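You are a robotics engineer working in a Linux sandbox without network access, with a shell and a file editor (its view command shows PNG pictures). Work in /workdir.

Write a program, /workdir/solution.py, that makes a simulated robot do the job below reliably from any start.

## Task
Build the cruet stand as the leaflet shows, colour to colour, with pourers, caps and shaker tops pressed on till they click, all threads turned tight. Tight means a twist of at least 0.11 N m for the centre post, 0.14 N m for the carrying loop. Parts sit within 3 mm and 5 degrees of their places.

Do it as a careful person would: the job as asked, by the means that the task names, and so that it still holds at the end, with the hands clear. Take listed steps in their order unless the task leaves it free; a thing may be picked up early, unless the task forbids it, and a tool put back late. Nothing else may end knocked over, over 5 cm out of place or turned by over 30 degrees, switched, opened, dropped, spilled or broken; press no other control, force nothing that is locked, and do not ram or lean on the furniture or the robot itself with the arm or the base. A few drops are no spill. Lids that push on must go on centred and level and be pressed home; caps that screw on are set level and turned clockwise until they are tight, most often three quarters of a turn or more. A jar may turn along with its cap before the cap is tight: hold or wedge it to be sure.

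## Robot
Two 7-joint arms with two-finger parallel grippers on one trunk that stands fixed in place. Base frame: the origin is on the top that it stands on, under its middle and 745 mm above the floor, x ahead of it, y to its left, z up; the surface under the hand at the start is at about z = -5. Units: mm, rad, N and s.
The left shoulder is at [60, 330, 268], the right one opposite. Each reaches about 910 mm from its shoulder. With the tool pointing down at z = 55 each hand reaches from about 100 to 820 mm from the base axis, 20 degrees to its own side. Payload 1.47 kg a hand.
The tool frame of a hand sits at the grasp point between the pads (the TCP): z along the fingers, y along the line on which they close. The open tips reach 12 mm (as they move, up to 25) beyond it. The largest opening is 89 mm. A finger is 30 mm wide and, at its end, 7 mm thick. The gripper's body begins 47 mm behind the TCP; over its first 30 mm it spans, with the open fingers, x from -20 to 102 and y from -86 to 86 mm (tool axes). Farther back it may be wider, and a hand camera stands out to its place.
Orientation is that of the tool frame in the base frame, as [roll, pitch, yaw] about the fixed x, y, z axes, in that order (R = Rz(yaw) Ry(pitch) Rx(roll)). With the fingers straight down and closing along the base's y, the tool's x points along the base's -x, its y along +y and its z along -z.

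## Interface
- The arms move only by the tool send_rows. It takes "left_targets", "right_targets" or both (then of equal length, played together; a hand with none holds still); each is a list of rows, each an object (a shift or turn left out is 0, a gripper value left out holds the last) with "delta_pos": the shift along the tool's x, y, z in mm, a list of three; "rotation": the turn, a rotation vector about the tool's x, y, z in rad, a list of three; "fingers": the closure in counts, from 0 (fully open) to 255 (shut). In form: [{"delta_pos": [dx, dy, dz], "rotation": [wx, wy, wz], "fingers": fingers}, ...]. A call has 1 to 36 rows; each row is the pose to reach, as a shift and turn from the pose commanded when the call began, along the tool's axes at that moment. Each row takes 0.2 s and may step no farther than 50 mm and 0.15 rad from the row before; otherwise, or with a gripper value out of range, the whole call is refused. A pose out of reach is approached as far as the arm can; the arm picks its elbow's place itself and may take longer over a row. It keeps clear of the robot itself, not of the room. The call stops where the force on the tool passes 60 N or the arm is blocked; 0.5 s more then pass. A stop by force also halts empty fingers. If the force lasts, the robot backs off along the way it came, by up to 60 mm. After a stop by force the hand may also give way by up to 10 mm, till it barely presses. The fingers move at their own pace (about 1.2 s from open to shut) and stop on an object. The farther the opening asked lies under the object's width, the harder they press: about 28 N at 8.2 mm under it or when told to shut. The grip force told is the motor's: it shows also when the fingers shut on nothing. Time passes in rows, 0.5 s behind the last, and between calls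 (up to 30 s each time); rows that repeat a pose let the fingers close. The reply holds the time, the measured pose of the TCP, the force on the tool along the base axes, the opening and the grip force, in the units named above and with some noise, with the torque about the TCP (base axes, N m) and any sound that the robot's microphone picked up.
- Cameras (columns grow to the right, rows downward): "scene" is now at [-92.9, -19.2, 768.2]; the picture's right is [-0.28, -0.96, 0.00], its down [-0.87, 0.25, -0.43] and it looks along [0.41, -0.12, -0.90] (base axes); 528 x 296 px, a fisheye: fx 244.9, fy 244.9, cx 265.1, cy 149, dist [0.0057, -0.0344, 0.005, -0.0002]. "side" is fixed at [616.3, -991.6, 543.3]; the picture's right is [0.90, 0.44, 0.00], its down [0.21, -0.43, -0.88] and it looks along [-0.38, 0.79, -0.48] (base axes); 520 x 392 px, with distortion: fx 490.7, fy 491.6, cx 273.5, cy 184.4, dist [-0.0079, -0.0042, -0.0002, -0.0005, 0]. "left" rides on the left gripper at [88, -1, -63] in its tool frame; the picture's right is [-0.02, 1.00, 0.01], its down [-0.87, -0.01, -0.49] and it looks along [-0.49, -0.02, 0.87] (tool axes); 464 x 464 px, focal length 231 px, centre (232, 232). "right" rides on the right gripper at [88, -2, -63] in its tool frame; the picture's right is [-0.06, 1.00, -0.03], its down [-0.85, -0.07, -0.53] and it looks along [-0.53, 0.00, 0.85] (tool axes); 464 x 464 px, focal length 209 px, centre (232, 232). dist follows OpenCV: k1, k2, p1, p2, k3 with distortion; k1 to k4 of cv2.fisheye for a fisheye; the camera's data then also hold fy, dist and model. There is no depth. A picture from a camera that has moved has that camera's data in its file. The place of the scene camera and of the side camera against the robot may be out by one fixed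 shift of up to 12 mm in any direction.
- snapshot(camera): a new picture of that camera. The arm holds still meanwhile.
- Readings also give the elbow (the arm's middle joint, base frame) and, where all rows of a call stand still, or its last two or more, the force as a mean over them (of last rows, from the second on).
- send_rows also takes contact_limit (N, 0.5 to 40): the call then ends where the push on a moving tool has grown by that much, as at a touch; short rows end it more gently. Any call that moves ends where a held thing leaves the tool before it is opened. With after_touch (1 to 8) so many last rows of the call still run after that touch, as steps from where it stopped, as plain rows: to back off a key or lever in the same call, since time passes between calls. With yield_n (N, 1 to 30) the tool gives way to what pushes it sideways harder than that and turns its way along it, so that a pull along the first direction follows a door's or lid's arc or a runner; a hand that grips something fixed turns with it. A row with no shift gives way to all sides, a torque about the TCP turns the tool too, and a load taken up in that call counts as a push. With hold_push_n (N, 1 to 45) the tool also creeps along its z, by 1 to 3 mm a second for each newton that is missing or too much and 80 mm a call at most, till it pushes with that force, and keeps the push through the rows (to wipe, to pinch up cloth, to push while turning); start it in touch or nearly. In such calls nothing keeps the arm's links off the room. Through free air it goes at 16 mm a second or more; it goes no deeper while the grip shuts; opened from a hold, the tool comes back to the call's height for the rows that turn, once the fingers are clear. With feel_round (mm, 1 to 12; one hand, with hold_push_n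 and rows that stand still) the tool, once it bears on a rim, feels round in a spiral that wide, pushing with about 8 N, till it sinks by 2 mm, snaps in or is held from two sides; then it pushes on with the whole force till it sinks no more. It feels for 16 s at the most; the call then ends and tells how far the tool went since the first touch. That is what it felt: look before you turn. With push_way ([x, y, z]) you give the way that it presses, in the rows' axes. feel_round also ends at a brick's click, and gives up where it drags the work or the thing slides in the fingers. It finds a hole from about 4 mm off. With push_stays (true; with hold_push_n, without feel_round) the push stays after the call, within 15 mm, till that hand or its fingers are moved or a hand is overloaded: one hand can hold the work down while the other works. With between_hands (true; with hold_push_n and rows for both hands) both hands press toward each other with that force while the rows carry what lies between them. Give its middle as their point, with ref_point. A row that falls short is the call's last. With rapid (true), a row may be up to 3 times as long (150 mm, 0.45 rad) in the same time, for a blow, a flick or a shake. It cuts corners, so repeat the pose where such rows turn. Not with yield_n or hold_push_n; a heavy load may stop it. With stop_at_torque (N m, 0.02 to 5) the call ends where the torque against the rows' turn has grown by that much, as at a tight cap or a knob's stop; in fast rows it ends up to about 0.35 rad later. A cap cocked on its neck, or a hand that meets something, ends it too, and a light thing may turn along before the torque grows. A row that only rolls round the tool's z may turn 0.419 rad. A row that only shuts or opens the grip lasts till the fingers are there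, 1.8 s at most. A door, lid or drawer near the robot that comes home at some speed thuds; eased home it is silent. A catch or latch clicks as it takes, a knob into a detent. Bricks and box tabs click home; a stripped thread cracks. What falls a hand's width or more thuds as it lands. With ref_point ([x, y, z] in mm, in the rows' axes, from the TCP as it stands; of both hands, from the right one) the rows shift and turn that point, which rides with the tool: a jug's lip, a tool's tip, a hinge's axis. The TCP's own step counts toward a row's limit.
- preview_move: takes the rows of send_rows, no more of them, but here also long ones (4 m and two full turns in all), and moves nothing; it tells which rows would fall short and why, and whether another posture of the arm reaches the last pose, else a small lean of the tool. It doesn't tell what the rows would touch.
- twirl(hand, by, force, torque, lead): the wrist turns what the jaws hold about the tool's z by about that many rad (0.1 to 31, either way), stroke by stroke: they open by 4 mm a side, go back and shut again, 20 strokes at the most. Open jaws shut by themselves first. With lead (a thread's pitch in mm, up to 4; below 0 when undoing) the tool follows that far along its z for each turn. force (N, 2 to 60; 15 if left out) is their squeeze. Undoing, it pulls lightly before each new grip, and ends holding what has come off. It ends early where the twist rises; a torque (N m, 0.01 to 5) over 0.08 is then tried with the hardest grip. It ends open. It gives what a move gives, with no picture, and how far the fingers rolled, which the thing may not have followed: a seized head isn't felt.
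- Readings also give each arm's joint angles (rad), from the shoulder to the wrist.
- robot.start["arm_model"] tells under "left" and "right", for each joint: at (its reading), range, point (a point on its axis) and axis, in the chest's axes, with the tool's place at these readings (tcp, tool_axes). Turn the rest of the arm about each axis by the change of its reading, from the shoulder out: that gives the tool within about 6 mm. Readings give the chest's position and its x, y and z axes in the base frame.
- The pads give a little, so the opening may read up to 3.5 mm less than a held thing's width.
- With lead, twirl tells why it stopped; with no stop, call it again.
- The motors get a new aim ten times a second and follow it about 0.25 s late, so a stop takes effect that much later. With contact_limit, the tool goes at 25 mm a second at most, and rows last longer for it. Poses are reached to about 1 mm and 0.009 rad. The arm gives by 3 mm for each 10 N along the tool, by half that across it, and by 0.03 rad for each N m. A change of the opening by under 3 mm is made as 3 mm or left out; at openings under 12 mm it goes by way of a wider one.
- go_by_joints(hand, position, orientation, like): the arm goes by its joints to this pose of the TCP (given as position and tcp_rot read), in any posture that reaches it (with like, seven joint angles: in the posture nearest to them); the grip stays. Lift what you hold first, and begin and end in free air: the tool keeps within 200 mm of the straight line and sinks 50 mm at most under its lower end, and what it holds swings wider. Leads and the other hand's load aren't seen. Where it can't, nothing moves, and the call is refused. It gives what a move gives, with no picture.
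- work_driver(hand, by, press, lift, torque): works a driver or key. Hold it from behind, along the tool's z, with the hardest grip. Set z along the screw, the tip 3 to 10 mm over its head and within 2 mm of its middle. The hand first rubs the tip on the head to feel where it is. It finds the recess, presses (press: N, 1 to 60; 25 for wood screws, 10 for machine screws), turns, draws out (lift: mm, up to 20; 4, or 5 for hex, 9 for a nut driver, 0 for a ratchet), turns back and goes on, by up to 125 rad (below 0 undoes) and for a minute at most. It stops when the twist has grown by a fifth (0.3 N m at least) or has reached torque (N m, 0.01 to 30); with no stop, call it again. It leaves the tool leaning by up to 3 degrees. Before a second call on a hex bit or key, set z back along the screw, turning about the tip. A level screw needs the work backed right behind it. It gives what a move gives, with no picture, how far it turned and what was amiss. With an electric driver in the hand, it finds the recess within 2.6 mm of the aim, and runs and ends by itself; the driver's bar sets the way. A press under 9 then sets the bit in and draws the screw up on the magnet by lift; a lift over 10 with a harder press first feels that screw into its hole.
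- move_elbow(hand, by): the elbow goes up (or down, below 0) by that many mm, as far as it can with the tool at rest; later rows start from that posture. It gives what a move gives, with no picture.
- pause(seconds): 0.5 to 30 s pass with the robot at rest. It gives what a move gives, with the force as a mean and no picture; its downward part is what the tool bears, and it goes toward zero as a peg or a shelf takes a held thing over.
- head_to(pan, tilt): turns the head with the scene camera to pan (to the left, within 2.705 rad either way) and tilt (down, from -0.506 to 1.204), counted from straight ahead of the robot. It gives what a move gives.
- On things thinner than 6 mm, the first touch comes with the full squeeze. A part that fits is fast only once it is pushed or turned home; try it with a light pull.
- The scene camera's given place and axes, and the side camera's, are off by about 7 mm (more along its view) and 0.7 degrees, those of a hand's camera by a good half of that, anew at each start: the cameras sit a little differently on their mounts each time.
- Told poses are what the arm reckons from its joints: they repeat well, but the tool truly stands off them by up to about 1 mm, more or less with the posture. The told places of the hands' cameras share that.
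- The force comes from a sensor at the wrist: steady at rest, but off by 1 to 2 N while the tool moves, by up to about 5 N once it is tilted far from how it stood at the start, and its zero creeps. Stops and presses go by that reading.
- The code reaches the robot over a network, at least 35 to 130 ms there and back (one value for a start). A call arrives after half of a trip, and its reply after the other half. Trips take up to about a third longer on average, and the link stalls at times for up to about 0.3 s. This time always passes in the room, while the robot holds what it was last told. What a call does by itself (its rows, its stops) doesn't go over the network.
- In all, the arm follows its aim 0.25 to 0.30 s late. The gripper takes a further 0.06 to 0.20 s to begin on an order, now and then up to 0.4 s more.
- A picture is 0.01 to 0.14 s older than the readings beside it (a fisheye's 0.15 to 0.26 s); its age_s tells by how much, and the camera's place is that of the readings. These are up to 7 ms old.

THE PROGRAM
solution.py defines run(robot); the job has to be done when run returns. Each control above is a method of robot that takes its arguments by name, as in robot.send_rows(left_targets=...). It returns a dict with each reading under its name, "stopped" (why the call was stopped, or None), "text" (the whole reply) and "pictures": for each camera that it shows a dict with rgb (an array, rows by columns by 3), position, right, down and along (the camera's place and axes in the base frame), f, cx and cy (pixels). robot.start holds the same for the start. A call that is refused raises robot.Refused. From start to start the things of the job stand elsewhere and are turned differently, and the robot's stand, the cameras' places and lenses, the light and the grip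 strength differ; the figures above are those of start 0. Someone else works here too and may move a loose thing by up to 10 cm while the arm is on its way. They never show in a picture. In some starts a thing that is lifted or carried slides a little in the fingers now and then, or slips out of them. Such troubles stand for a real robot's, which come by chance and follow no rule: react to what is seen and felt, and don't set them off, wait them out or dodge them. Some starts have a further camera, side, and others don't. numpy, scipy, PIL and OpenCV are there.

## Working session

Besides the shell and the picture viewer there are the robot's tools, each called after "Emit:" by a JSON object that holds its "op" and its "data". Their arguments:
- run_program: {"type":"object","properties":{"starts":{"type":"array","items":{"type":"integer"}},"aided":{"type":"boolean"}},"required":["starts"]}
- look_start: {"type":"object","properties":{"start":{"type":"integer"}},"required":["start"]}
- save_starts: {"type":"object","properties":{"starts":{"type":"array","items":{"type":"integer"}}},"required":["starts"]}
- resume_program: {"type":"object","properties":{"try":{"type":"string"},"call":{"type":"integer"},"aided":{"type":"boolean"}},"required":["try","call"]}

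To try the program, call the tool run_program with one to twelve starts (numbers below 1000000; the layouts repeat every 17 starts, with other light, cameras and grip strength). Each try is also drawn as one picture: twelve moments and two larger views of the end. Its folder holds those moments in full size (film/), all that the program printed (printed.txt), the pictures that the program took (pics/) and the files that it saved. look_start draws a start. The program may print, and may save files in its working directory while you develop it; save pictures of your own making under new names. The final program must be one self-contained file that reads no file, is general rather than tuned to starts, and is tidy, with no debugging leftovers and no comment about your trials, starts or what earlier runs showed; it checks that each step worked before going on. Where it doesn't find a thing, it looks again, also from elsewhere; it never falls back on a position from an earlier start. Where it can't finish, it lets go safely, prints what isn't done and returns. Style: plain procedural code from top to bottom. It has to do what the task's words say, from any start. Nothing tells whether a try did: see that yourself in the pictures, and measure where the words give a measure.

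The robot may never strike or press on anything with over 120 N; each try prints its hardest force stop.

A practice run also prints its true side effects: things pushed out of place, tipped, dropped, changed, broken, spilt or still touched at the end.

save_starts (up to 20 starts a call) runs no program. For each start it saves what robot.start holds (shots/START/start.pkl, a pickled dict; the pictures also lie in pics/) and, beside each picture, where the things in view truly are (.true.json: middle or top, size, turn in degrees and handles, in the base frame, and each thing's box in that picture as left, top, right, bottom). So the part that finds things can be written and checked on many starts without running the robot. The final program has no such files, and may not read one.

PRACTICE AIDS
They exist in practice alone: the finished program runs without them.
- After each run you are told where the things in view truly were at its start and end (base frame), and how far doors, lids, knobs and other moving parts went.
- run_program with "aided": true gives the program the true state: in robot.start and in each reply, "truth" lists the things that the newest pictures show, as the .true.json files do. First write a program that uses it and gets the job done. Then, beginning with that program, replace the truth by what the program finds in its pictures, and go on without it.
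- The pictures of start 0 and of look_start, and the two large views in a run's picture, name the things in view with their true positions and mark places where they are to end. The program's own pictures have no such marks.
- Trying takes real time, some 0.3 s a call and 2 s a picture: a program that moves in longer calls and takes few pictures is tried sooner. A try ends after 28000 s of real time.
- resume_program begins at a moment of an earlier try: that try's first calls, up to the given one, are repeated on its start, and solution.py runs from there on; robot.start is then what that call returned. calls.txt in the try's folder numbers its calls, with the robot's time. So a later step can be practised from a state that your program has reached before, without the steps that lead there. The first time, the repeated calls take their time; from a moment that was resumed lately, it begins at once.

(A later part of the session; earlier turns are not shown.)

```bash
cd /workdir/dev; cat p6_survey.py
```

```text
# ---------------------------------------------------------------- what stands around

def ground_blocks():
    """The table and the board, with the board's nests, pegs and strips."""
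    blocks = [board_block([-900, -900, -100], [900, 900, -BOARD_THICKNESS]), board_block([-132, -451, -20], [234, 451, 0]),
              board_block([62, 289, 0], [218, 301, 8]), board_block([115, 199, 0], [165, 211, 8])]
    blocks += [board_block([x, y, 0], [x, y, 9], 13) for x, y in ((-75, 255), (-75, 190), (-70, -270), (-70, -335))]
    return blocks + [board_block([x, y, 0], [x, y, 15], 5) for x, y in ((55, -145), (140, 265))]


def standing_blocks(but=()):
    """All that stands on the table or beside it, but for some parts."""
    held = [grip['name'] for grip in W['held'].values()]
    parts = [b for name in W['parts'] if name not in but and name not in held for b in part_blocks(name)]
    return robot_blocks() + W['fixtures'] + W['cloths'] * ('cloth' not in but) + [block(W['base'][0] - 10 * UP, [0, 0, 10], 92)] + parts


def obstacles(but=()):
    if 'board' not in W:
        return robot_blocks() + [block([400, 0, 0], [600, 900, 170])]
    walls = [board_block([-1500, 745, -800], [1500, 900, 1500]), block([-500, 0, 0], [120, 2000, 1500])]
    return ground_blocks() + standing_blocks(but) + walls + W['unseen']


def held_balls(hand):
    if hand not in W['held']:
        return np.zeros((0, 4))
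    grip = W['held'][hand]
    balls = part_balls(grip['name'])
    return np.c_[balls[:, :3] @ grip['R'].T + grip['p'], balls[:, 3]]


# ---------------------------------------------------------------- looking

CAMERA_AT, CAMERA_RAY = np.array([88.0, 0, -63]), np.array([-np.sin(0.35), 0, np.cos(0.35)])


def nearer_hand(X):
    return 'left' if X[1] > 0 else 'right'


def look(hand, target, distance, wish, but=()):
    """A view of a point from about a distance, or None. wish(way to the camera, tool axes) rates the poses."""
    if not park(other_hand(hand)):
        return None
    R = np.array([tool_axes(yaw, tilt) for tilt in (-0.75, -0.55, -0.35, -0.15, 0.1, 0.35, 0.7, 0.95, 1.15)
                  for yaw in np.arange(12) * np.pi / 6] * 3)
    farther = np.repeat([1, 1.25, 1.6], len(R) // 3)
    way = -R @ CAMERA_RAY
    p = target + distance * farther[:, None] * way - R @ CAMERA_AT
    blocks = obstacles()
    gap = tool_gaps(p, R, np.vstack([hand_balls(89), held_balls(hand), [45, 0, -30, 30], [0, 0, -15, 25]]), blocks).min(1)
    sight = gaps(target + way[:, None] * np.linspace(25, distance, 14)[:, None], np.zeros(14), standing_blocks(but)).min(1)
    cost = wish(way, R) + 5 * (farther - 1) + 0.3 * np.clip(12 - sight, 0, 16) + np.where(gap > 18, 0, np.inf)
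    for some in np.array_split(np.argsort(cost)[:np.isfinite(cost).sum()], [30, 100]):
        if len(some):
            q, strain = find_postures(hand, p[some, None], R[some, None], blocks, joints(hand))
            total = cost[some] + strain + 0.4 * np.abs(q - joints(hand)).max(1)
            for k in np.argsort(total)[:3]:
                if np.isfinite(total[k]) and travel(hand, q[k]):
                    set_opening(hand, opening(hand) if hand in W['held'] else 89)
                    return snap(hand)
    return None


def look_round(hand, target, distance, count, but=(), slant=0.6, views=()):
    """Adds views of a point, each from a new direction, slant off the vertical."""
    views = list(views)
    for _ in range(count):
        had = [unit(camera(view)[0] - target) for view in views]
        view = look(hand, target, distance, lambda way, R: 8 * (np.arccos(way[:, 2].clip(0, 1)) - slant) ** 2
                    + sum(12 * np.maximum(way @ other - 0.6, 0) for other in had), but)
        views += [view] if view else []
    return views


# ---------------------------------------------------------------- the survey

RIMS = KINDS['base']['shape']


def blend(X, views, cue):
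    """The mean over the views of a cue (a function of a view's pixels) at each point."""
    total, weight = 0, 0.3
    for view in views:
        pixels = project(view, X)
        clear = sample(view['clear'], pixels)
        total, weight = total + clear * cue(sample(view['rgb'], pixels) / (2 * np.median(view['rgb'][::8, ::8]))), weight + clear
    return total / weight


def find_base(views):
    """The base's rough pose, from the colours of its wells: (score, p, R)."""
    X, best = grid([380, 0, 18], 400, 600, 4), (0, None, None)
    maps = {colour: blend(X, views, lambda rgb: likeness(rgb, colour)) for colour in HUES}
    spots = {colour: cv2.GaussianBlur(m, (0, 0), 3) - cv2.GaussianBlur(m, (0, 0), 9) for colour, m in maps.items()}
    for yaw in np.arange(0, 6.28, 0.08):
        R = turn(UP, yaw)
        score = sum(np.sqrt(np.roll(spots[c], -np.round(R @ WELLS[c] / 4)[:2].astype(int), (0, 1)).clip(0)) for c in HUES)
        if score.max() > best[0]:
            best = (score.max(), X.reshape(-1, 3)[score.argmax()], R)
    return best


def calibrate():
    """Finds the base, and from many views of it how each camera sits on its hand. Gives those views."""
    views, score = [], 0
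    for roll in (1.5, 0.0, -1.5):
        for hand, inward in zip(HANDS, (-roll, roll)) if score < 2.4 else ():
            q = np.r_[W['park'][hand][:6], inward]
            if travel(hand, q) or park(other_hand(hand)) and travel(hand, q):
                views.append(snap(hand))
                score, p, R = find_base(views)
    log('base', score, p)  # DEV
    if score < 1.8:
        return []
    W['board'] = W['base'] = fit(RIMS, p, R, views, [20, 20, 3, 1e-4, 1e-4, 0.3], 0.1, 1, (5, 4, 3, 2))[:2]
    W['unseen'] = [board_block([-250, -700, 0], [400, 700, 150]), board_block([325, -350, 0], [600, 350, 265])]
    choose_parks(p[1])
    for hand in HANDS:
        ahead = bearing(p - W['arm'][hand]['point'][0])
        for yaw, tilt, distance in ((2.1, -0.35, 250), (0.5, -0.35, 250), (0.3, 0.95, 330), (-1.0, 0.35, 270), (-2.1, -0.35, 250)):
            wanted = tool_axes(ahead + yaw, tilt)
            view = look(hand, W['base'][0], distance, lambda way, R: 6 * (3 - (R * wanted).sum((1, 2))))
            views += [view] if view else []
    p, R, share = fit(RIMS, *W['base'], views, [20, 20, 10, 1e-4, 1e-4, 0.3], 0.1, 1, (9, 7, 5, 3, 2, 1.5, 1.5))
    log('calibrated', p, np.degrees(bearing(R[:, 0])), share, *[W['mount'][h] * [1, 1, 1, 200, 200, 200] for h in HANDS])  # DEV
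    W['board'] = W['base'] = (p, R)
    return views if share > 0.3 else []


def find_fixtures(views):
    """The leaflet, which leans back behind the board, and any pale cloth on the table."""
    slope, foot = turn([0, 1, 0], -np.radians(60)), np.array([243, 0, BOARD_TOP - BOARD_THICKNESS])
    sheet = on_board(grid([70, 0, 0], 60, 480, 4) @ slope.T + foot)
    pale = blend(sheet, views, lambda rgb: rgb.min(-1) / (rgb.max(-1) + 0.01) * np.minimum(rgb.min(-1), 0.6)).mean(0)
    y = 4 * np.convolve(pale, np.ones(105), 'same').argmax() - 480
    W['fixtures'] = [block(on_board(slope @ [155, y, -10] + foot), [155, 214, 13], 0, W['board'][1] @ slope),
                     board_block([250, y - 214, -8], [450, y + 214, -4]), board_block([380, y - 135, -8], [450, y + 135, 200])]
    places = grid([50, -30, BOARD_TOP + 10], 330, 650, 8)
    pale = blend(on_board(places), without(views, standing_blocks()), lambda rgb: (rgb[..., 1] > 0.58) & (rgb[..., 0] > 0.92 * rgb[..., 1]))
    pale = (cv2.blur(np.float32(pale), (7, 7)) > 0.75) & (ground(on_board(places))[..., 2] < W['board'][0][2] + BOARD_TOP - 1)
    count, labels = cv2.connectedComponents(pale.astype(np.uint8))
    for X in (places[labels == label] for label in range(1, count)):
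        if len(X) > 25:
            W['cloths'].append(board_block([*X.min(0)[:2], -8], [*X.max(0)[:2], 25]))
            log('pale', X.min(0), X.max(0))  # DEV
    log('leaflet', y)  # DEV


def free_places(places, but=()):
    places = places.reshape(-1, 3)
    for b in standing_blocks(but):
        places = places[block_distance(b, ground(places) + 10 * UP) > 4]
    return places


def find_parts(places, views):
    """Looks for the parts over the places. The plain ones are taken first; what is found is no false match for the next."""
    for least in (0.38, 0.1):
        for kind in ('plate', 'shaker', 'cruet', 'top', 'cap', 'pourer', 'loop', 'post', 'sleeve'):
            for name in (name for name in PARTS if kind_of(name) == kind and name not in W['parts']):
                found = search(name, free_places(places), without(views, standing_blocks()), 6 if kind in BOTTLES else 4)
                score, p, R = found[0]
                log('found', name, score, p, R[:, 2], [round(float(f[0]), 2) for f in found[1:]])  # DEV
                if score > least:
                    W['parts'][name] = dict(p=p, R=R)


def scan_table(slant=0.0):
    """Views of the whole table, from above or, with a slant, from its left or right."""
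    views = []
    for x, y in ((150, -220), (170, -450), (-110, -470), (-150, -200), (-150, 200), (-110, 450), (150, 450), (150, 220)):
        target = on_board([x, y, BOARD_TOP])
        for hand in (nearer_hand(target), other_hand(nearer_hand(target))):
            view = look(hand, target, 290, lambda way, R: 20 * (1 - way @ unit([abs(slant) / 3, slant, 1])))
            if view:
                views.append(view)
                break
    return views


def table_places():
    return on_board(grid([40, -20, 0], 340, 640, 3.5))


def survey():
    views = calibrate()
    if not views:
        return False
    views += scan_table()
    W['board'] = W['base'] = fit(RIMS, *W['base'], views, [20, 20, 10, 1e-4, 1e-4, 0.3], 0.1, 1, (2, 1.5, 1.5))[:2]
    log('calibrated', W['base'][0], *[W['mount'][h] * [1, 1, 1, 200, 200, 200] for h in HANDS])  # DEV
    find_fixtures(views)
    find_parts(table_places(), views[2:])
    W['unseen'] = []
    for hand in (other_hand(nearer_hand(W['base'][0])), nearer_hand(W['base'][0])):
        views += look_round(hand, W['base'][0], 140, 2)
    W['board'] = W['base'] = fit(RIMS, *W['base'], without(views, [b for name in W['parts'] for b in part_blocks(name)]), [20, 20, 10, 1e-4, 1e-4, 0.3], 0.1, 1, (3, 2, 1.5, 1.5))[:2]
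    log('calibrated', W['base'][0], *[W['mount'][h] * [1, 1, 1, 200, 200, 200] for h in HANDS])  # DEV
    return True
```

```bash
cd /workdir/dev; cat p7_grip.py
```

```text
# ---------------------------------------------------------------- planning a grip

# For each kind: the height at which it is taken, its width there, how far the tips go past that point,
# and the tool's leans against its axis (degrees; below 0 the camera's side is lowered) with their costs.
SMALL_LEANS = {0: 0, -20: 0, -35: 0.5, -45: 0, -60: 0.7, -75: 2.5, 60: 2, 75: 2.5, 90: 4}
BOTTLE_LEANS = {-20: 0, -30: 0.3, -45: 1, -60: 3, 60: 3, 75: 4, 85: 5}
GRIPS = dict(post=(106, 12, 20, {0: 0, -45: 5, -60: 5, -75: 5, 75: 6}), plate=(2, 29.2, 6.5, {0: 0, -10: 3}),
             sleeve=(72, 23, 14, {0: 0, -20: 0.7, 20: 0.7, -45: 3, -60: 4, -75: 5, 75: 6}),
             loop=(10, 26, 3.5, {-45: 0.3, -52: 0, -60: 0, -68: 1.5, -76: 4}),
             cruet=(64, 39.4, 13, BOTTLE_LEANS), shaker=(57, 40, 12, BOTTLE_LEANS),
             pourer=(17, 24.6, 8, SMALL_LEANS), cap=(16, 19, 7, SMALL_LEANS), top=(7, 42.6, 6, {-15: 0, -20: 0.5, -27: 2, -45: 6}))
RING_GRIP = (34.5, 41, 9, {0: 0, -20: 1})


def grip_for(name):
    """A part that lies is taken less deep. A loop that stands is taken by its ring, as the ground leaves no room beside its hub."""
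    height, width, depth, leans = GRIPS[kind_of(name)]
    if W['parts'][name]['R'][2, 2] < 0.7:
        return height, width, min(depth, 0.4 * width), leans
    return RING_GRIP if name == 'loop' else GRIPS[kind_of(name)]


def way_back(kind):
    """How far the tool has to stand back from its grip to be clear of the part."""
    height, _, depth, _ = GRIPS[kind]
    return 35 if kind == 'loop' else max(35, KINDS[kind]['height'] - height + depth + 14)


def path_gaps(p, R, width, blocks):
    """The least free space of the fingers and of the rest of the hand on paths (paths x places) of the tool."""
    gap = tool_gaps(p.reshape(-1, 3), np.repeat(R, p.shape[1], 0), hand_balls(width), blocks).reshape(*p.shape[:2], -1).min(1)
    return gap[:, :FINGER_BALLS].min(1), gap[:, FINGER_BALLS:].min(1)


def gap_cost(fingers, body):
    return np.where((fingers > 0.5) & (body > 3), 0.4 * np.maximum(6 - fingers, 0) + 0.2 * np.maximum(15 - body, 0), np.inf)


def reach_cost(hand, p, R, cost, most, coming_from):
    """Adds the arm's cost to those of the cheapest paths; gives the postures at their starts, too."""
    q, total = np.zeros((len(p), 7)), np.full(len(p), np.inf)
    some = np.argsort(cost)[:min(most, np.isfinite(cost).sum())]
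    if len(some):
        q[some], total[some] = find_postures(hand, p[some], np.repeat(R[some, None], p.shape[1], 1), obstacles(), coming_from)
    return q, total + cost


def ways_to_take(name, skew, any_way):
    """Grips that are free to take a part as it rests: paths of the tool (approach, grip, lifted), axes, openings, costs.

    skew turns the grips about the upright; a quarter turn takes a lying part by its ends. With any_way,
    a lying part may also be taken such that it can't be stood up."""
    kind, part, info = kind_of(name), W['parts'][name], KINDS[kind_of(name)]
    height, width, depth, leans = grip_for(name)
    frame, by_corners, rows = part['R'], kind in SMALL or kind in ('post', 'sleeve') and part['R'][2, 2] < 0.7, []
    if 'period' not in info:
        frame = turn(UP, bearing(frame[:, 2])) @ turn([0, 1, 0], np.arccos(np.clip(frame[2, 2], -1, 1)))
    if skew:
        height, width = info['height'] / 2, np.cos(skew) * width + abs(np.sin(skew)) * (info['height'] if abs(skew) > 1 else 25)
    if frame[2, 2] < -0.7:
        # What stands on its head is taken such that it can be laid on its side.
        height, leans, by_corners = 6.5, {-122: 0, -126: 0, 144: 0, 148: 0}, kind == 'top'
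    elif any_way and frame[2, 2] < 0.7:
        leans = {**leans, -100: 4, 100: 4, -113: 4.5, -125: 5, 125: 5, -135: 5.5}
    for lean, cost in leans.items():
        for spin in np.arange(0, 6.28, info.get('period', np.pi / 12)):
            R = turn(UP, skew) @ frame @ tool_axes(spin, np.radians(lean))
            # The plate is taken through two neighbouring rings; upright, the hand has the hub on its camera's side.
            point = height * UP + (52 if lean else -52) * (kind == 'plate') * heading(spin)
            # Pads that lie across a cap have to end above its rim, or they would land on the pourer.
            point += 6.5 * UP * (kind == 'cap' and 55 < abs(lean) < 80 and not skew)
            # A part that lies low is held by the pads' lower corners, and the loop's hub so that they miss its ring.
            aside = 11.5 * np.sign(lean) if kind == 'loop' and abs(lean) > 30 else 14 * R[2, 0] * R[2, 2] * by_corners
            on_pad = [aside, 0, tip_reach(width) - depth]
            if R[2, 2] < -0.45 and abs(R[2, 1]) < 0.55:
                rows.append((part['p'] + frame @ point - R @ on_pad, R, cost + 6 * abs(R[2, 1]), lean))
    at, R, cost, lean = (np.array(column * 2) for column in zip(*rows))
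    play = np.repeat([12.0, 7.0], len(rows))
    p = at[:, None] + np.stack([-way_back(kind) * R[:, :, 2], -12 * R[:, :, 2], 0 * at, 0 * at + 40 * UP], 1)
    for half in (play == 12, play == 7):
        low = half.copy()
        for _ in range(9):
            low[low] = np.minimum(*(path_gaps(p[low, 2:3], R[low], width + extra, ground_blocks())[0] for extra in (0, play[half][0]))) < 1.5
            if not low.any():
                break
            p[low] += UP
        short = (p[half, 2, 2] - at[half, 2]) * -R[half, 2, 2] / max(depth, 6)
        fingers, body = path_gaps(p[half], R[half], width + play[half][0], standing_blocks([name, 'cloth']))
        body = np.minimum(body, path_gaps(p[half], R[half], width + play[half][0], obstacles([name]))[1])
        cost[half] += gap_cost(fingers, body) + np.where(low[half] | (short > 0.65), np.inf, 6 * short ** 2)
    for missed_p, missed_R in W['missed']:
        cost += 5 * (np.linalg.norm(at - missed_p, axis=1) < 20) * np.exp(4 * ((R * missed_R).sum((1, 2)) - 3))
    return p, R, width + play, cost + 1.5 * (play == 7), lean


def grip_on(name, p, R):
    """How a part sits in the hand once the fingers shut on it in a pose: the pads square it and centre it."""
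    kind, part = kind_of(name), W['parts'][name]
    axis = R.T @ part['R'][:, 2]
    by_ends = abs(axis[1]) > 0.8
    height, width = (KINDS[kind]['height'] / 2, KINDS[kind]['height']) if by_ends else grip_for(name)[:2]
    axes = Rot.from_rotvec(np.cross(axis, unit(axis * ([0, 1, 0] if by_ends else [1, 0, 1])))).as_matrix() @ R.T @ part['R']
    return dict(name=name, p=((part['p'] - p) @ R + height * axis) * [1, 0, 1] - height * axes[:, 2], R=axes, width=width)


def ways_to_put(hand, grip, goals, rise, coming_from):
    """For goals (p, R) of a gripped part: the postures rise above them, and the costs."""
    R = np.array([goal_R @ grip['R'].T for _, goal_R in goals])
    at = np.array([goal_p for goal_p, _ in goals]) - R @ grip['p']
    p = np.stack([at + rise * UP, at + rise / 2 * UP, at, at - way_back(kind_of(grip['name'])) * R[:, :, 2]], 1)
    fingers, body = path_gaps(p, R, grip['width'] + 8, obstacles([grip['name']]))
    drop = np.array([goal_p[2] - goals[0][0][2] for goal_p, _ in goals])
    return reach_cost(hand, p, R, gap_cost(fingers, body) + 0.45 * drop, 24, coming_from)


def plan_grip(name, first, goals, rise, any_way=False):
    """The cheapest way to take a part such that the same hand, best the one given first, can set it to one of the goals."""
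    best = dict(hand=first, cost=np.inf)
    for skew in np.array([0, 1, -1, 4, -4, 2, -2, 3, -3]) * np.pi / 8 if any_way and kind_of(name) in ('pourer', 'cap') else (0,):
        if best['cost'] < 7:
            break
        p, R, width, cost, lean = ways_to_take(name, skew, any_way)
        for hand in (first, other_hand(first)):
            q, total = reach_cost(hand, p, R, cost + 1.0 * (hand != first) + 2 * (skew != 0) + 2 * (abs(skew) > 0.5), 48, joints(hand))
            for k in sorted((np.argmin(np.where(lean == value, total, np.inf)) for value in set(lean[np.isfinite(total)])), key=total.item):
                if total[k] < best['cost']:
                    whole = total[k] + ways_to_put(hand, grip_on(name, p[k, 2], R[k]), goals, rise, q[k])[1].min()
                    if whole < best['cost']:
                        best = dict(hand=hand, path=p[k], R=R[k], q=q[k], width=width[k], skew=skew, cost=whole)
                        best['note'] = (hand, int(lean[k]), round(float(skew), 1), round(float(cost[k]), 1), round(float(total[k]), 1), round(float(whole), 1))  # DEV
    log('grip', name, best.get('note'), best.get('q'))  # DEV
    return best


def spare_goals(name, rest=0, count=1):
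    """Sets of poses, one for each free spot of the board, in which a part rests in one of its ways and is easily taken to its seat."""
    info, part, found = KINDS[kind_of(name)], W['parts'][name], []
    tilt, height = info['rests'][rest]
    places = on_board(grid([50, 0, BOARD_TOP + height], 130, 400, 25)).reshape(-1, 3)
    room = np.min([block_distance(b, places) + (60 if b['half'][2] < 14 and b['radius'] < 30 else 0)
                   for b in standing_blocks([name]) + ground_blocks()[2:]], axis=0)
    worth = np.minimum(room, 125) - 0.06 * np.linalg.norm(places - [400, 0, 0], axis=1)
    for _ in range(3):
        place = places[worth.argmax()]
        worth[np.linalg.norm(places - place, axis=1) < 90] = -np.inf
        for yaw in bearing(W['arm'][nearer_hand(place)]['point'][0] - place) + np.array([0, 0.9, -0.9, 1.8, -1.8]):
            if sum(cost < 5 for cost, _ in found) < count:
                R = turn(UP, yaw) @ turn([0, 1, 0], tilt)
                W['parts'][name] = dict(p=place - info['middle'] * R[:, 2], R=R)
                found.append((plan_to_seat(name, nearer_hand(place))['cost'], W['parts'][name]))
    W['parts'][name] = part
    drops, period = (1, 4, 7, 11) if kind_of(name) in SMALL else (1,), info.get('period', np.pi / 12)
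    return [[goal for drop in drops for goal in upright_goals(pose['p'] + drop * UP, period, pose['R'])]
            for cost, pose in sorted(found, key=lambda f: f[0])[:count] if np.isfinite(cost)]


def upright_goals(p, period=np.pi / 12, R=np.eye(3)):
    return [(p, R @ turn(UP, yaw)) for yaw in np.arange(0, 6.28, period)]


def seat_goals(name):
    return upright_goals(seat_of(name), np.pi / 3 if name == 'plate' else np.pi / 12, W['base'][1])


def plan_to_seat(name, hand):
    return plan_grip(name, hand, seat_goals(name), SEATS[kind_of(name)][1])


# ---------------------------------------------------------------- measuring and taking

def fit_part(name, p, R, views, loose=False):
    """Refines a part's pose: (merit, p, R). Unless loose, one that rests on a flat foot or a straight side keeps its tilt."""
    kind = kind_of(name)
    tilt = 0.2 if loose or kind in ('plate', 'pourer', 'loop') else 0.002
    grey = 0.3 if kind in SMALL and colour_of(name) != 'black' else 1.0
    p, R, _ = fit(KINDS[kind]['shape'], p, R, views, [8, 8, 0.6 + 20 * tilt, tilt, tilt, 0.3], grey)
    return merit(name, p, R, views), p, R


def locate(name, middle, views):
    """A part's pose near a point: (merit, p, R). If it doesn't plainly rest on the ground, it may on an edge or on another thing."""
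    places = grid(middle, 14, 14, 1.5).reshape(-1, 3)
    best = fit_part(name, *search(name, places, views, 1)[0][1:], views)
    if best[0] < 0.48:
        _, p, R = max((search(name, places, views, 1, lift)[0] for lift in (-8, -4, 0, 4, 8, 14)), key=lambda f: f[0])
        other = fit_part(name, p, R, views, True)
        best = other if other[0] > best[0] + 0.06 else best
    return best


def hole_shows(p, R, views):
    """Over 0 if a cap's hole is at its lower end: an open end is shaded unevenly, a closed one evenly."""
    disc, shifts = (grid([0, 0, 0], half, half, step).reshape(-1, 3) for half, step in ((5.5, 0.5), (1.5, 1.5)))
    disc, total = disc[np.linalg.norm(disc, axis=1) < 5.5], 0
    for view in views:
        for end, sign in ((p, 1), (p + KINDS['cap']['height'] * R[:, 2], -1)):
            facing = -sign * R[:, 2] @ unit(camera(view)[0] - end)
            if facing > 0.25:
                grey = sample(cv2.GaussianBlur(view['rgb'].mean(2), (0, 0), 1), project(view, (disc[:, None] + shifts) @ R.T + end))
                uneven = (grey - (disc + UP) @ np.linalg.lstsq(disc + UP, grey, rcond=None)[0]).std(0) / (grey.mean(0) + 10)
                total += sign * facing ** 2 * np.log(uneven.min() / 0.04 + 0.01)
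                log('   end', sign, facing, 100 * uneven.min())  # DEV
    return total


def off_cloth(name):
    """For each cloth that may hang over a part, the level direction in which the part lies open."""
    middle = middle_of(name)
    slopes = [block_distance(b, middle + np.eye(3)) - block_distance(b, middle) for b in W['cloths'] if block_distance(b, middle) < 70]
    return [unit(slope * [1, 1, 0]) for slope in slopes if kind_of(name) in SMALL]


def measure(hand, name):
    """Looks at a part from close by and corrects its pose. False if it isn't where it was."""
    kind, middle, axis = kind_of(name), middle_of(name), W['parts'][name]['R'][:, 2]
    distance = dict(plate=230, post=230, cruet=180, shaker=170, sleeve=160).get(kind, 150)
    sides = [axis, -axis] if kind == 'cap' and abs(axis[2]) < 0.7 else []
    sides += [turn(UP, yaw) @ side for side in off_cloth(name) for yaw in (-0.9, 0, 0.9)]
    views = [look(hand, middle, 105, lambda way, R: 25 * (1 - way @ unit(side + 0.6 * UP)), [name]) for side in sides]
    views = [view for view in views if view]
    views = look_round(hand, middle, distance, 2 + (kind in ('post', 'loop', 'cap')) - len(views), [name], views=views)
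    if not views:
        return False
    score, p, R = locate(name, middle, views)
    if kind == 'cap' and hole_shows(p, R, views) < 0:
        score, p, R = fit_part(name, p + KINDS[kind]['height'] * R[:, 2], R * [1, -1, -1], views)
    log('measured', name, 0.0, score, 0.0, p, R[:, 2], p + KINDS[kind]['middle'] * R[:, 2] - middle, [v['n'] for v in views])  # DEV
    if score < 0.33:
        return False
    W['parts'][name] = dict(p=p, R=R)
    return True


def find_again(name):
    """Looks for a part that isn't where it was: round that place, under a cloth's rim, then all over the table from several sides."""
    last, tried = ground(middle_of(name) if name in W['parts'] else W['base'][0]), []
    rounds = [(last, 3, 0.4, 0.22)] + [(ground(b['middle']), 5, 1.0, 0.2) for b in W['cloths'] if kind_of(name) in SMALL]
    for spot, count, slant, least in rounds + [(None, 0, 0.0, 0.22), (None, 0, 0.6, 0.17), (None, 0, -0.6, 0.14)]:
        W['parts'].pop(name, None)
        W['unseen'] = [block(last, [0, 0, KINDS[kind_of(name)]['height']], 900)]
        views = look_round(nearer_hand(spot), spot, 240, count, ['cloth'], slant) if count else scan_table(slant)
        W['unseen'] = []
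        places = free_places(grid(spot, 150, 150, 3) if count else table_places())
        for score, p, R in search(name, places, without(views, standing_blocks()), 6)[:3] if views else ():
            log('again', name, slant, score, p)  # DEV
            W['parts'][name] = dict(p=p, R=R)
            if score > (0.37 if any(np.linalg.norm(middle_of(name) - place) < 15 for place in tried) else least):
                tried.append(middle_of(name))
                if measure(nearer_hand(p), name):
                    return True
    W['parts'].pop(name, None)
    return False


def holds(hand):
    return abs(opening(hand) + 1 - W['held'][hand]['width']) < 4.5


def take(name, plan):
    """Picks a part up as planned. False if it has gone, or if the grip fails."""
    hand, part, (above, _, at, lifted) = plan['hand'], W['parts'][name], plan['path']
    set_opening(hand, plan['width'])
    W['missed'].append((at, plan['R']))
    if not (park(other_hand(hand)) and travel(hand, plan['q'])):
        return False
    score = match(kind_of(name), grid(middle_of(name), 4, 4, 1).reshape(-1, 3), part['R'], [snap(hand)]).max()
    log('grip', name, plan['note'])  # DEV
    log('still there', name, score)  # DEV
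    if score < 0.22 and not off_cloth(name):
        return False
    # The plate's rings are so thin that the tips go down till they touch what it rests on.
    deeper = max(at[2] - tip_reach(plan['width']) - part['p'][2] + 4, 0) if name == 'plate' else 0
    if feel_to(hand, at - deeper * UP, plan['R'], 5) < 3 + deeper:
        set_opening(hand, 0)
        W['held'][hand] = grip_on(name, *tool_pose(hand))
        if plan['skew'] and 15 < opening(hand) < plan['width'] - 2:
            W['held'][hand]['width'] = opening(hand) + 1
        if holds(hand):
            slide(hand, lifted, step=20)
        if holds(hand):
            W['missed'].pop()
            return True
        log('NOTE grip failed', opening(hand))  # DEV
        del W['held'][hand]
        set_opening(hand, plan['width'] + 6)
    else:  # DEV
        log('NOTE blocked', np.linalg.norm(tool_pose(hand)[0] - at))  # DEV
    slide(hand, above + max(tool_pose(hand)[0][2] - at[2], 0) * UP, step=20)
    return False


def check_grip(hand):
    """Looks whether the held part has slid down in the fingers, and allows for that."""
    grip, view, (p, R) = W['held'][hand], snap(hand), tool_pose(hand)
    kind = kind_of(grip['name'])
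    middle = grip['p'] + KINDS[kind]['middle'] * grip['R'][:, 2]
    # How far off the part is hardly shows, so that is left free.
    down, ray = unit(-R[2] * [1, 0, 1]), unit(middle - CAMERA_AT)
    shifts = grid([3, 0, 0], 7, 8, 0.5).reshape(-1, 3)[:, :2]
    scores = match(kind, middle + shifts @ [down, ray], grip['R'], [dict(view, place=(view['place'] - p) @ R, axes=R.T @ view['axes'])])
    slid = shifts[np.argmax(scores - 0.002 * (shifts ** 2).sum(1)), 0]
    log('in hand', grip['name'], slid, scores.max())  # DEV
    if slid > 2 and abs(down @ ray) < 0.92:
        grip['p'] = grip['p'] + slid * down


def held_pose(hand):
    p, R = tool_pose(hand)
    return p + R @ W['held'][hand]['p'], R @ W['held'][hand]['R']


def bring(hand, goals, rise):
    """Carries the held part to rise above the best of the goals. Gives that goal, or None."""
    q, cost = ways_to_put(hand, W['held'][hand], goals, rise, joints(hand))
    for k in np.argsort(cost)[:4]:
        if np.isfinite(cost[k]) and holds(hand) and travel(hand, q[k]) and holds(hand):
            return goals[k]
    return None


def tool_for(hand, p, R):
    """The tool's pose that puts the held part in a pose."""
    axes = R @ W['held'][hand]['R'].T
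    return p - axes @ W['held'][hand]['p'], axes


def draw_off(hand, width, way):
    set_opening(hand, width)
    p, R = W['aim'][hand]
    slide(hand, p - way * R[:, 2], step=20)


def let_go(hand):
    """Opens the fingers a little and draws them off the part."""
    p, R = held_pose(hand)
    grip = W['held'].pop(hand)
    W['parts'][grip['name']] = dict(p=p, R=R)
    draw_off(hand, grip['width'] + 8, way_back(kind_of(grip['name'])))


def put_down(hand, goals):
    """Sets the held part down at the best of the goals, or else under the hand. One that has slipped out is noted as lost."""
    goal = bring(hand, goals, 30) if goals and holds(hand) else None
    if holds(hand):
        p, R = tool_for(hand, *goal) if goal else (ground(tool_pose(hand)[0]), tool_pose(hand)[1])
        feel_to(hand, p - UP, R, 4, 3.0)
        let_go(hand)
    else:
        p, R = held_pose(hand)
        W['parts'][W['held'].pop(hand)['name']] = dict(p=ground(p), R=np.eye(3), lost=True)
```

```bash
cd /workdir/dev; cat p8_job.py p9_run.py
```

```text
# ---------------------------------------------------------------- the stand

# For each kind: the height of its seat over the wells' rims; and, over that seat, the height to which it is
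# carried, the one at which it meets a rim if it is off centre, and the most at which it rests once it is in.
SEATS = dict(post=(-4.6, 30, 12, 8), plate=(30.2, 124, 108, 9), sleeve=(41.2, 114, 97, 9), loop=(130.3, 26, 8.5, 7.5),
             cruet=(-4.6, 115, 38, 2.5), shaker=(-4.6, 115, 38, 2.5), pourer=(87.4, 28, 14, 9), cap=(107.4, 34, 19, 14), top=(66.5, 45, 7, 5.5))


def carrier_of(name):
    """The bottle on which a small part belongs."""
    return colour_of(name) + (' shaker' if kind_of(name) == 'top' else ' cruet')


def seat_of(name):
    kind, (p, R) = kind_of(name), W['base']
    height = p[2] + SEATS[kind][0]
    if kind in SMALL and carrier_of(name) in W['mounted']:
        bottle = W['parts'][carrier_of(name)]
        p = bottle['p'] + KINDS[kind_of(carrier_of(name))]['height'] * bottle['R'][:, 2]
    elif kind in BOTTLES + SMALL:
        p = p + R @ WELLS[colour_of(name)]
    return np.r_[p[:2], height]


def refit(name, p, R, views, reach, twist=0.0):
    """Finds an upright thing again near a pose, at the same height: (merit, p, R)."""
    kind = kind_of(name)
    axes = [turn(UP, yaw) @ R for yaw in np.arange(-twist, twist + 0.01, 0.04)]
    _, p, R = best_poses(name, grid(p + KINDS[kind]['middle'] * R[:, 2], reach, reach, 1.5).reshape(-1, 3), axes, views, 1)[0]
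    p, R, _ = fit(KINDS[kind]['shape'], p, R, views, [3, 3, 0.3, 1e-4, 1e-4, 0.1], 0.1 if name == 'base' else 1.0)
    return merit(name, p, R, views), p, R


def move_stand(before, after):
    """Lets the base and all that it bears follow one of its parts from one pose to another."""
    R = after[1] @ before[1].T
    shift = after[0] - R @ before[0]
    W['base'] = (R @ W['base'][0] + shift, R @ W['base'][1])
    for name in W['mounted']:
        W['parts'][name] = dict(p=R @ W['parts'][name]['p'] + shift, R=R @ W['parts'][name]['R'])


def find_stand(views):
    """Corrects the stand's pose, and the plate's turn on it."""
    views = without(views, [b for name in W['mounted'] if name != 'plate' for b in part_blocks(name)])
    laden = any(kind_of(name) in BOTTLES for name in W['mounted'])
    if views and not laden:
        score, p, R = refit('base', *W['base'], views, 9, 0.4)
        if score < 0.4:
            _, rough_p, rough_R = find_base(views)
            score, p, R = max((score, p, R), refit('base', np.r_[rough_p[:2], p[2]], rough_R, views, 9, 0.2), key=lambda f: f[0])
        log('base', score, p - W['base'][0], np.degrees(bearing(R[:, 0])))  # DEV
        if score > 0.25:
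            move_stand(W['base'], (np.r_[p[:2], W['base'][0][2]], R))
    if 'plate' in W['mounted']:
        plate = W['parts']['plate']
        score, p, R = refit('plate', plate['p'], plate['R'], views, 6, 0.12 if laden else 0.52)
        if score < 0.3:
            score, p, R = max((score, p, R), refit('plate', plate['p'], plate['R'], views, 24, 0.4), key=lambda f: f[0])
        log('plate', score, p - W['base'][0], np.degrees(bearing(R[:, 0])))  # DEV
        if score > 0.25:
            if laden:
                move_stand((plate['p'], plate['R']), (np.r_[p[:2], plate['p'][2]], R))
            W['parts']['plate'] = dict(p=p, R=R)


def look_at_stand(hand, name):
    """Two views of a part's seat, by which the stand's pose is corrected."""
    kind = kind_of(name)
    target = np.r_[seat_of(name)[:2], W['base'][0][2] + min(SEATS[kind][0] + KINDS[kind]['middle'], 90)]
    in_line = [other for other in W['mounted'] if np.linalg.norm((seat_of(other) - target)[:2]) < 10]
    views = look_round(hand, target, 170 if kind in SMALL else 200, 2, in_line)
    find_stand(views)
    return views


def inspect(hand, name):
    """Tells whether a mounted part sits in its place. One that doesn't, at a second look either, no longer counts as mounted."""
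    kind = kind_of(name)
    for eye in (hand, other_hand(hand)):
        views = look_at_stand(eye, name)
        _, p, R = refit(name, seat_of(name), turn(UP, bearing(W['parts'][name]['R'][:, 0])), views, 3, 1.6 * (name == 'loop'))
        p, R, _ = fit(KINDS[kind]['shape'], p, R, views, [3, 3, 3, 0.004, 0.004, 0.2])
        score, off = outline_merit(kind, p, R, views), p - seat_of(name)
        log('INSPECT', name, score, off, np.degrees(np.arccos(R[2, 2])), [v['n'] for v in views])  # DEV
        if score > 0.22 and np.hypot(*off[:2]) < 4 and abs(off[2]) < (7 if name in TWISTS else 3.6):
            W['parts'][name] = dict(p=p, R=R)
            return True
    W['mounted'].remove(name)
    W['done'] = [other for other in W['done'] if other != name]
    return False


# ---------------------------------------------------------------- setting, pressing and turning

# Where a part is tried in turn, in steps from its seat along the pads and across them.
POKES = [(0, 0), (-1, 0), (1, 0), (0, 1), (0, -1), (-2, 0), (2, 0), (-1, -1), (1, 1), (-1, 1), (1, -1), (-3, 0), (3, 0)]


def ring_offset(name):
    """How far the plate's ring stands off the well of a bottle."""
    plate, seat = W['parts']['plate'], seat_of(name)
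    return min(((plate['p'] + plate['R'] @ at - seat) * [1, 1, 0] for at in WELLS.values()), key=np.linalg.norm)


def set_in(hand, p, R):
    """Lowers the held part onto its seat; where it meets a rim, it tries again a little to the side."""
    name = W['held'][hand]['name']
    _, rise, entry, rest = SEATS[kind_of(name)]
    at, axes = tool_for(hand, p, R)
    across = unit(axes[:, 1] * [1, 1, 0])
    lead_in, pokes = (ring_offset(name), POKES[:5] + POKES[:1]) if kind_of(name) in BOTTLES else (np.zeros(3), POKES)
    if name == 'loop':
        # It sinks onto its stud by so little that the stud's top is felt first, beside the hole.
        beside = at - 7 * unit(axes[:, 2] * [1, 1, 0] + 0.01 * np.cross(across, UP))
        slide(hand, beside + (entry + 8) * UP, axes, step=12)
        rest = min(feel_to(hand, beside - 6 * UP, axes, 4, 3.0) - 7, entry + 5)
        log('NOTE stud', round(rest + 1, 1))  # DEV
        slide(hand, beside + (max(rest, entry) + 6) * UP, axes, step=12)
    for k, (x, y) in enumerate(pokes):
        aim = at + 2.2 * (x * np.cross(across, UP) + y * across)
        slide(hand, np.r_[(aim + lead_in)[:2], W['aim'][hand][0][2]], axes)
        if np.linalg.norm(lead_in) > 1 and feel_to(hand, aim + lead_in + 22 * UP, axes, 4, 4.0) < 2:
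            feel_to(hand, aim + 12 * UP, axes, 4, 3.0)
        height = feel_to(hand, aim - 6 * UP, axes, 4, 3.0) - 6
        log('poke', x, y, height, lead_in)  # DEV
        # A bottle that rests a little high wherever it is tried has slid in the fingers.
        if not holds(hand) or -5 < height < (9 if k and not (x or y) else rest):
            return holds(hand)
        if not -5 < height < entry + 10:
            break
        slide(hand, np.r_[W['aim'][hand][0][:2], at[2] + max(height, entry) + 5], axes, step=12)
    slide(hand, np.r_[W['aim'][hand][0][:2], at[2] + max(height + 5, rise)], axes, step=12)
    return False


def reach_for(hands, name, at, R, cost, width):
    """Brings an empty hand to 35 mm before the best of some tool poses at a part. Gives the hand and that pose."""
    p = np.stack([at - 35 * R[:, :, 2], at], 1)
    cost = cost + gap_cost(*path_gaps(p, R, width, obstacles([name])))
    cost[path_gaps(p, R, width, part_blocks(name))[1] < 3] = np.inf
    for hand in hands:
        q, total = reach_cost(hand, p, R, cost, 48, joints(hand))
        for k in np.argsort(total)[:min(3, np.isfinite(total).sum())]:
            set_opening(hand, width)
            if park(other_hand(hand)) and travel(hand, q[k]):
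                return hand, at[k], R[k]
    return None, None, None


# For each small part: the height at which the finger tips press it, and their opening as they come down.
PRESSES = dict(pourer=(20, 13), cap=(23, 0), top=(13, 0))


def push_home(hand, most, lowest):
    """Pushes down, harder and harder and giving way to the side, till a click is heard or the tool gets too low; then eases off."""
    idle = force(hand)
    for _ in range(24):
        push = force(hand) - idle
        if W['clicked'] or push[2] > most or tool_pose(hand)[0][2] < lowest:
            break
        if slide(hand, W['aim'][hand][0] + np.clip(0.25 * push, -1.5, 1.5) * [1, 1, 0] - 2 * UP, step=4)['stopped']:
            break
    slide(hand, tool_pose(hand)[0], step=6)


def press_on(hand, name):
    """Presses a part home. Where the grip can't give enough force, the finger tips press on its middle."""
    if hand in W['held']:
        push_home(hand, 46, (tool_pose(hand)[0] + seat_of(name) - held_pose(hand)[0])[2] - 2.5)
        let_go(hand)
    if W['clicked']:
        return True
    height, width = PRESSES[kind_of(name)]
    tilts = np.repeat([0, -0.12, -0.25], 24)
    R = np.array([tool_axes(k * np.pi / 12, tilt) for k, tilt in enumerate(tilts)])
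    at = seat_of(name) + height * UP - tip_reach(width) * R[:, :, 2] - 10 * (tilts < 0)[:, None] * R[:, :, 0]
    hand, at, R = reach_for((hand, other_hand(hand)), name, at, R, -12 * tilts, width)
    if not hand:
        return False
    if 0.5 < feel_to(hand, at - 5 * UP, R, 4, 3.0) < 20:
        log('press touch', tool_pose(hand)[0] - at)  # DEV
        set_opening(hand, 0)
        push_home(hand, 50, at[2] - 5)
    set_opening(hand, 1.7 * width)
    slide(hand, W['aim'][hand][0] + 55 * UP, R, step=15)
    return W['clicked']


# For each thread: the twist to which it is turned (N m), well over the one that counts as tight.
TWISTS = dict(post=0.19, loop=0.22)


def twist(hand, angle, step, push, **options):
    """Turns the tool clockwise about the upright, pushing down so that the base doesn't turn along. True if the torque stopped it."""
    down, count = -W['aim'][hand][1][2], max(int(np.ceil(angle / step)), 1)
    rows = [dict(rotation=(down * angle * (k + 1) / count).tolist()) for k in range(count)]
    reply = W['robot'].send_rows(**{hand + '_targets': rows}, hold_push_n=push, push_way=down.tolist(), **options)
    return 'torque' in (take_reply(hand, reply, None)['stopped'] or '')


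def run_down(hand, name, width):
    """Spins a thread down from above, with a new grip after each half turn, till it binds."""
    q, (p, R) = joints(hand), tool_pose(hand)
    clockwise = np.sign(forward(hand, q)[3][0, 6] @ -UP)
    for _ in range(dict(post=11, loop=18)[name]):
        set_opening(hand, width)
        roll = (clockwise * q[6] + bearing(R[:, 0]) - bearing(tool_pose(hand)[1][:, 0]) + 2.8) % np.pi - 2.8
        axes = tool_axes(bearing(R[:, 0]) + clockwise * q[6] - roll)
        if not swing_to(hand, inverse(hand, p, axes, np.r_[q[:6], clockwise * roll], 5)[0][0]):
            break
        set_opening(hand, 0)
        if opening(hand) < 2:
            break
        gripped_at = tool_pose(hand)[0]
        if twist(hand, min(2.6 - roll, np.pi), 0.16, 6, stop_at_torque=0.06):
            return True
        # A hand that is off the thread's axis is drawn toward that axis as it turns.
        p = p + np.clip((tool_pose(hand)[0] - gripped_at) / 2, -1.5, 1.5) * [1, 1, 0]
    return False


def tighten(hand, name, ahead):
    """Grips a part whose axis lies ahead of the TCP, and turns it on in small steps till it is tight."""
    def felt():
        return W['reply'][hand + '_wrist_torque'][2] - ahead / 1000 * np.cross(tool_pose(hand)[1][:, 2], force(hand))[2]

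    twists = [felt()]
    set_opening(hand, 0)
    for k in range(14 if opening(hand) > 2 else 0):
        twist(hand, 0.05, 0.025, 12 + k, ref_point=[0, 0, ahead])
        twists.append(felt())
        log('twist', twists[-1] - twists[0])  # DEV
        if np.mean(twists[-2:]) - twists[0] > TWISTS[name]:
            return True
    return False


def screw_on(hand, name):
    """Screws the post or the loop down and tight. The post is too thin above to take the last twist, so that is given low down."""
    width, height = dict(post=(30, 108), loop=(53, 47))[name]
    part = W['parts'][name]
    if name == 'post' and hand in W['held'] and tool_pose(hand)[1][2, 2] < -0.999:
        del W['held'][hand]
    else:
        if hand in W['held']:
            let_go(hand)
            W['parts'][name] = part
        yaws = bearing(part['R'][:, 1]) + np.arange(0, 6.28, KINDS[name].get('period', np.pi / 4))
        R = np.array([tool_axes(yaw) for yaw in yaws])
        hand, at, R = reach_for((hand, other_hand(hand)), name, np.tile(part['p'] + height * UP, (len(R), 1)), R, 0 * yaws, width)
        if not hand:
            return False
        if feel_to(hand, at, R, 5) > 4:
            draw_off(hand, width, 70)
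            return False
    tight = run_down(hand, name, width)
    set_opening(hand, width)
    tight = tight and (name == 'post' or tighten(hand, name, 0))
    draw_off(hand, width, 70)
    if tight and name == 'post':
        R = np.array([tool_axes(k * np.pi / 12, tilt) for tilt in (-0.62, -0.7) for k in range(24)])
        hand, at, R = reach_for((hand, other_hand(hand)), name, seat_of(name) + 22 * UP - 16 * R[:, :, 2], R, np.zeros(48), 32)
        if not hand:
            return False
        tight = feel_to(hand, at, R, 5) < 4 and tighten(hand, name, 16)
        draw_off(hand, 32, 40)
    return tight
# ---------------------------------------------------------------- the job

def move_aside(hand, name, most):
    """Moves a part to a free spot. False if there is no grip for that which costs less than most."""
    for rest, count in ((0, 1), (1, 1), (0, 8), (1, 8))[:2 if np.isfinite(most) else 4]:
        for spare in spare_goals(name, rest, count):
            plan = plan_grip(name, hand, spare, 30, True)
            if plan['cost'] < most:
                if take(name, plan):
                    put_down(plan['hand'], spare)
                return True
    return False


def pick(name):
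    """Measures a part and takes it; gives the hand. If it lies awkwardly, it is only moved, or else a part that hems it in."""
    known = name in W['parts'] and 'lost' not in W['parts'][name]
    hand = known and plan_to_seat(name, nearer_hand(middle_of(name)))['hand']
    if not (hand and measure(hand, name)):
        if not find_again(name):
            return None
        hand = nearer_hand(middle_of(name))
    plan = plan_to_seat(name, hand)
    if plan['cost'] > 10 and move_aside(hand, name, plan['cost'] - 4):
        return None
    if np.isfinite(plan['cost']):
        return plan['hand'] if take(name, plan) else None
    loose = sorted((np.linalg.norm(middle_of(other) - middle_of(name)), other) for other in W['parts'] if other not in W['mounted'])
    for distance, other in loose[1:4]:
        if distance < 160 and measure(hand, other) and move_aside(hand, other, np.inf):
            break
    return None


def place(hand, name):
    """Sets the held part on its seat and keeps hold of it. If it doesn't go there, it is laid aside."""
    goal = bring(hand, seat_goals(name), SEATS[kind_of(name)][1])
    if goal:
        check_grip(hand)
    if goal and set_in(hand, *goal):
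        p, R = held_pose(hand)
        W['parts'][name] = dict(p=np.r_[seat_of(name)[:2], p[2]], R=R)
        W['mounted'].append(name)
        return True
    put_down(hand, sum(spare_goals(name, count=3), []) if holds(hand) else [])
    if goal:
        look_at_stand(hand, name)
    return False


def mount(name):
    """One try at a part: sets it in its place unless it is there, fastens it, and looks at the outcome."""
    kind, hand = kind_of(name), nearer_hand(W['base'][0])
    W['clicked'] = False
    if name not in W['mounted']:
        hand = pick(name)
        if not (hand and place(hand, name)):
            return
    fast = True
    if name in TWISTS:
        fast = screw_on(hand, name)
    elif kind in SMALL:
        fast = press_on(hand, name)
    elif hand in W['held']:
        let_go(hand)
    if inspect(hand, name) and fast:
        W['done'].append(name)


def needed_for(name):
    """The parts that have to be done before a part can go on."""
    if kind_of(name) == 'cap':
        return [colour_of(name) + ' pourer']
    return [carrier_of(name)] if kind_of(name) in SMALL else PARTS[:min(PARTS.index(name), 4)]


def run(robot):
    begin(robot)
    if survey():
        for name in PARTS:
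            for _ in range(8):
                if name not in W['done'] and all(other in W['done'] for other in needed_for(name)):
                    log('==', name, _)  # DEV
                    mount(name)
    for hand in HANDS:
        park(hand)
    undone = [name for name in PARTS if name not in W['done']]
    print('Not done: ' + ', '.join(undone) if undone else 'The cruet stand is built.')
```

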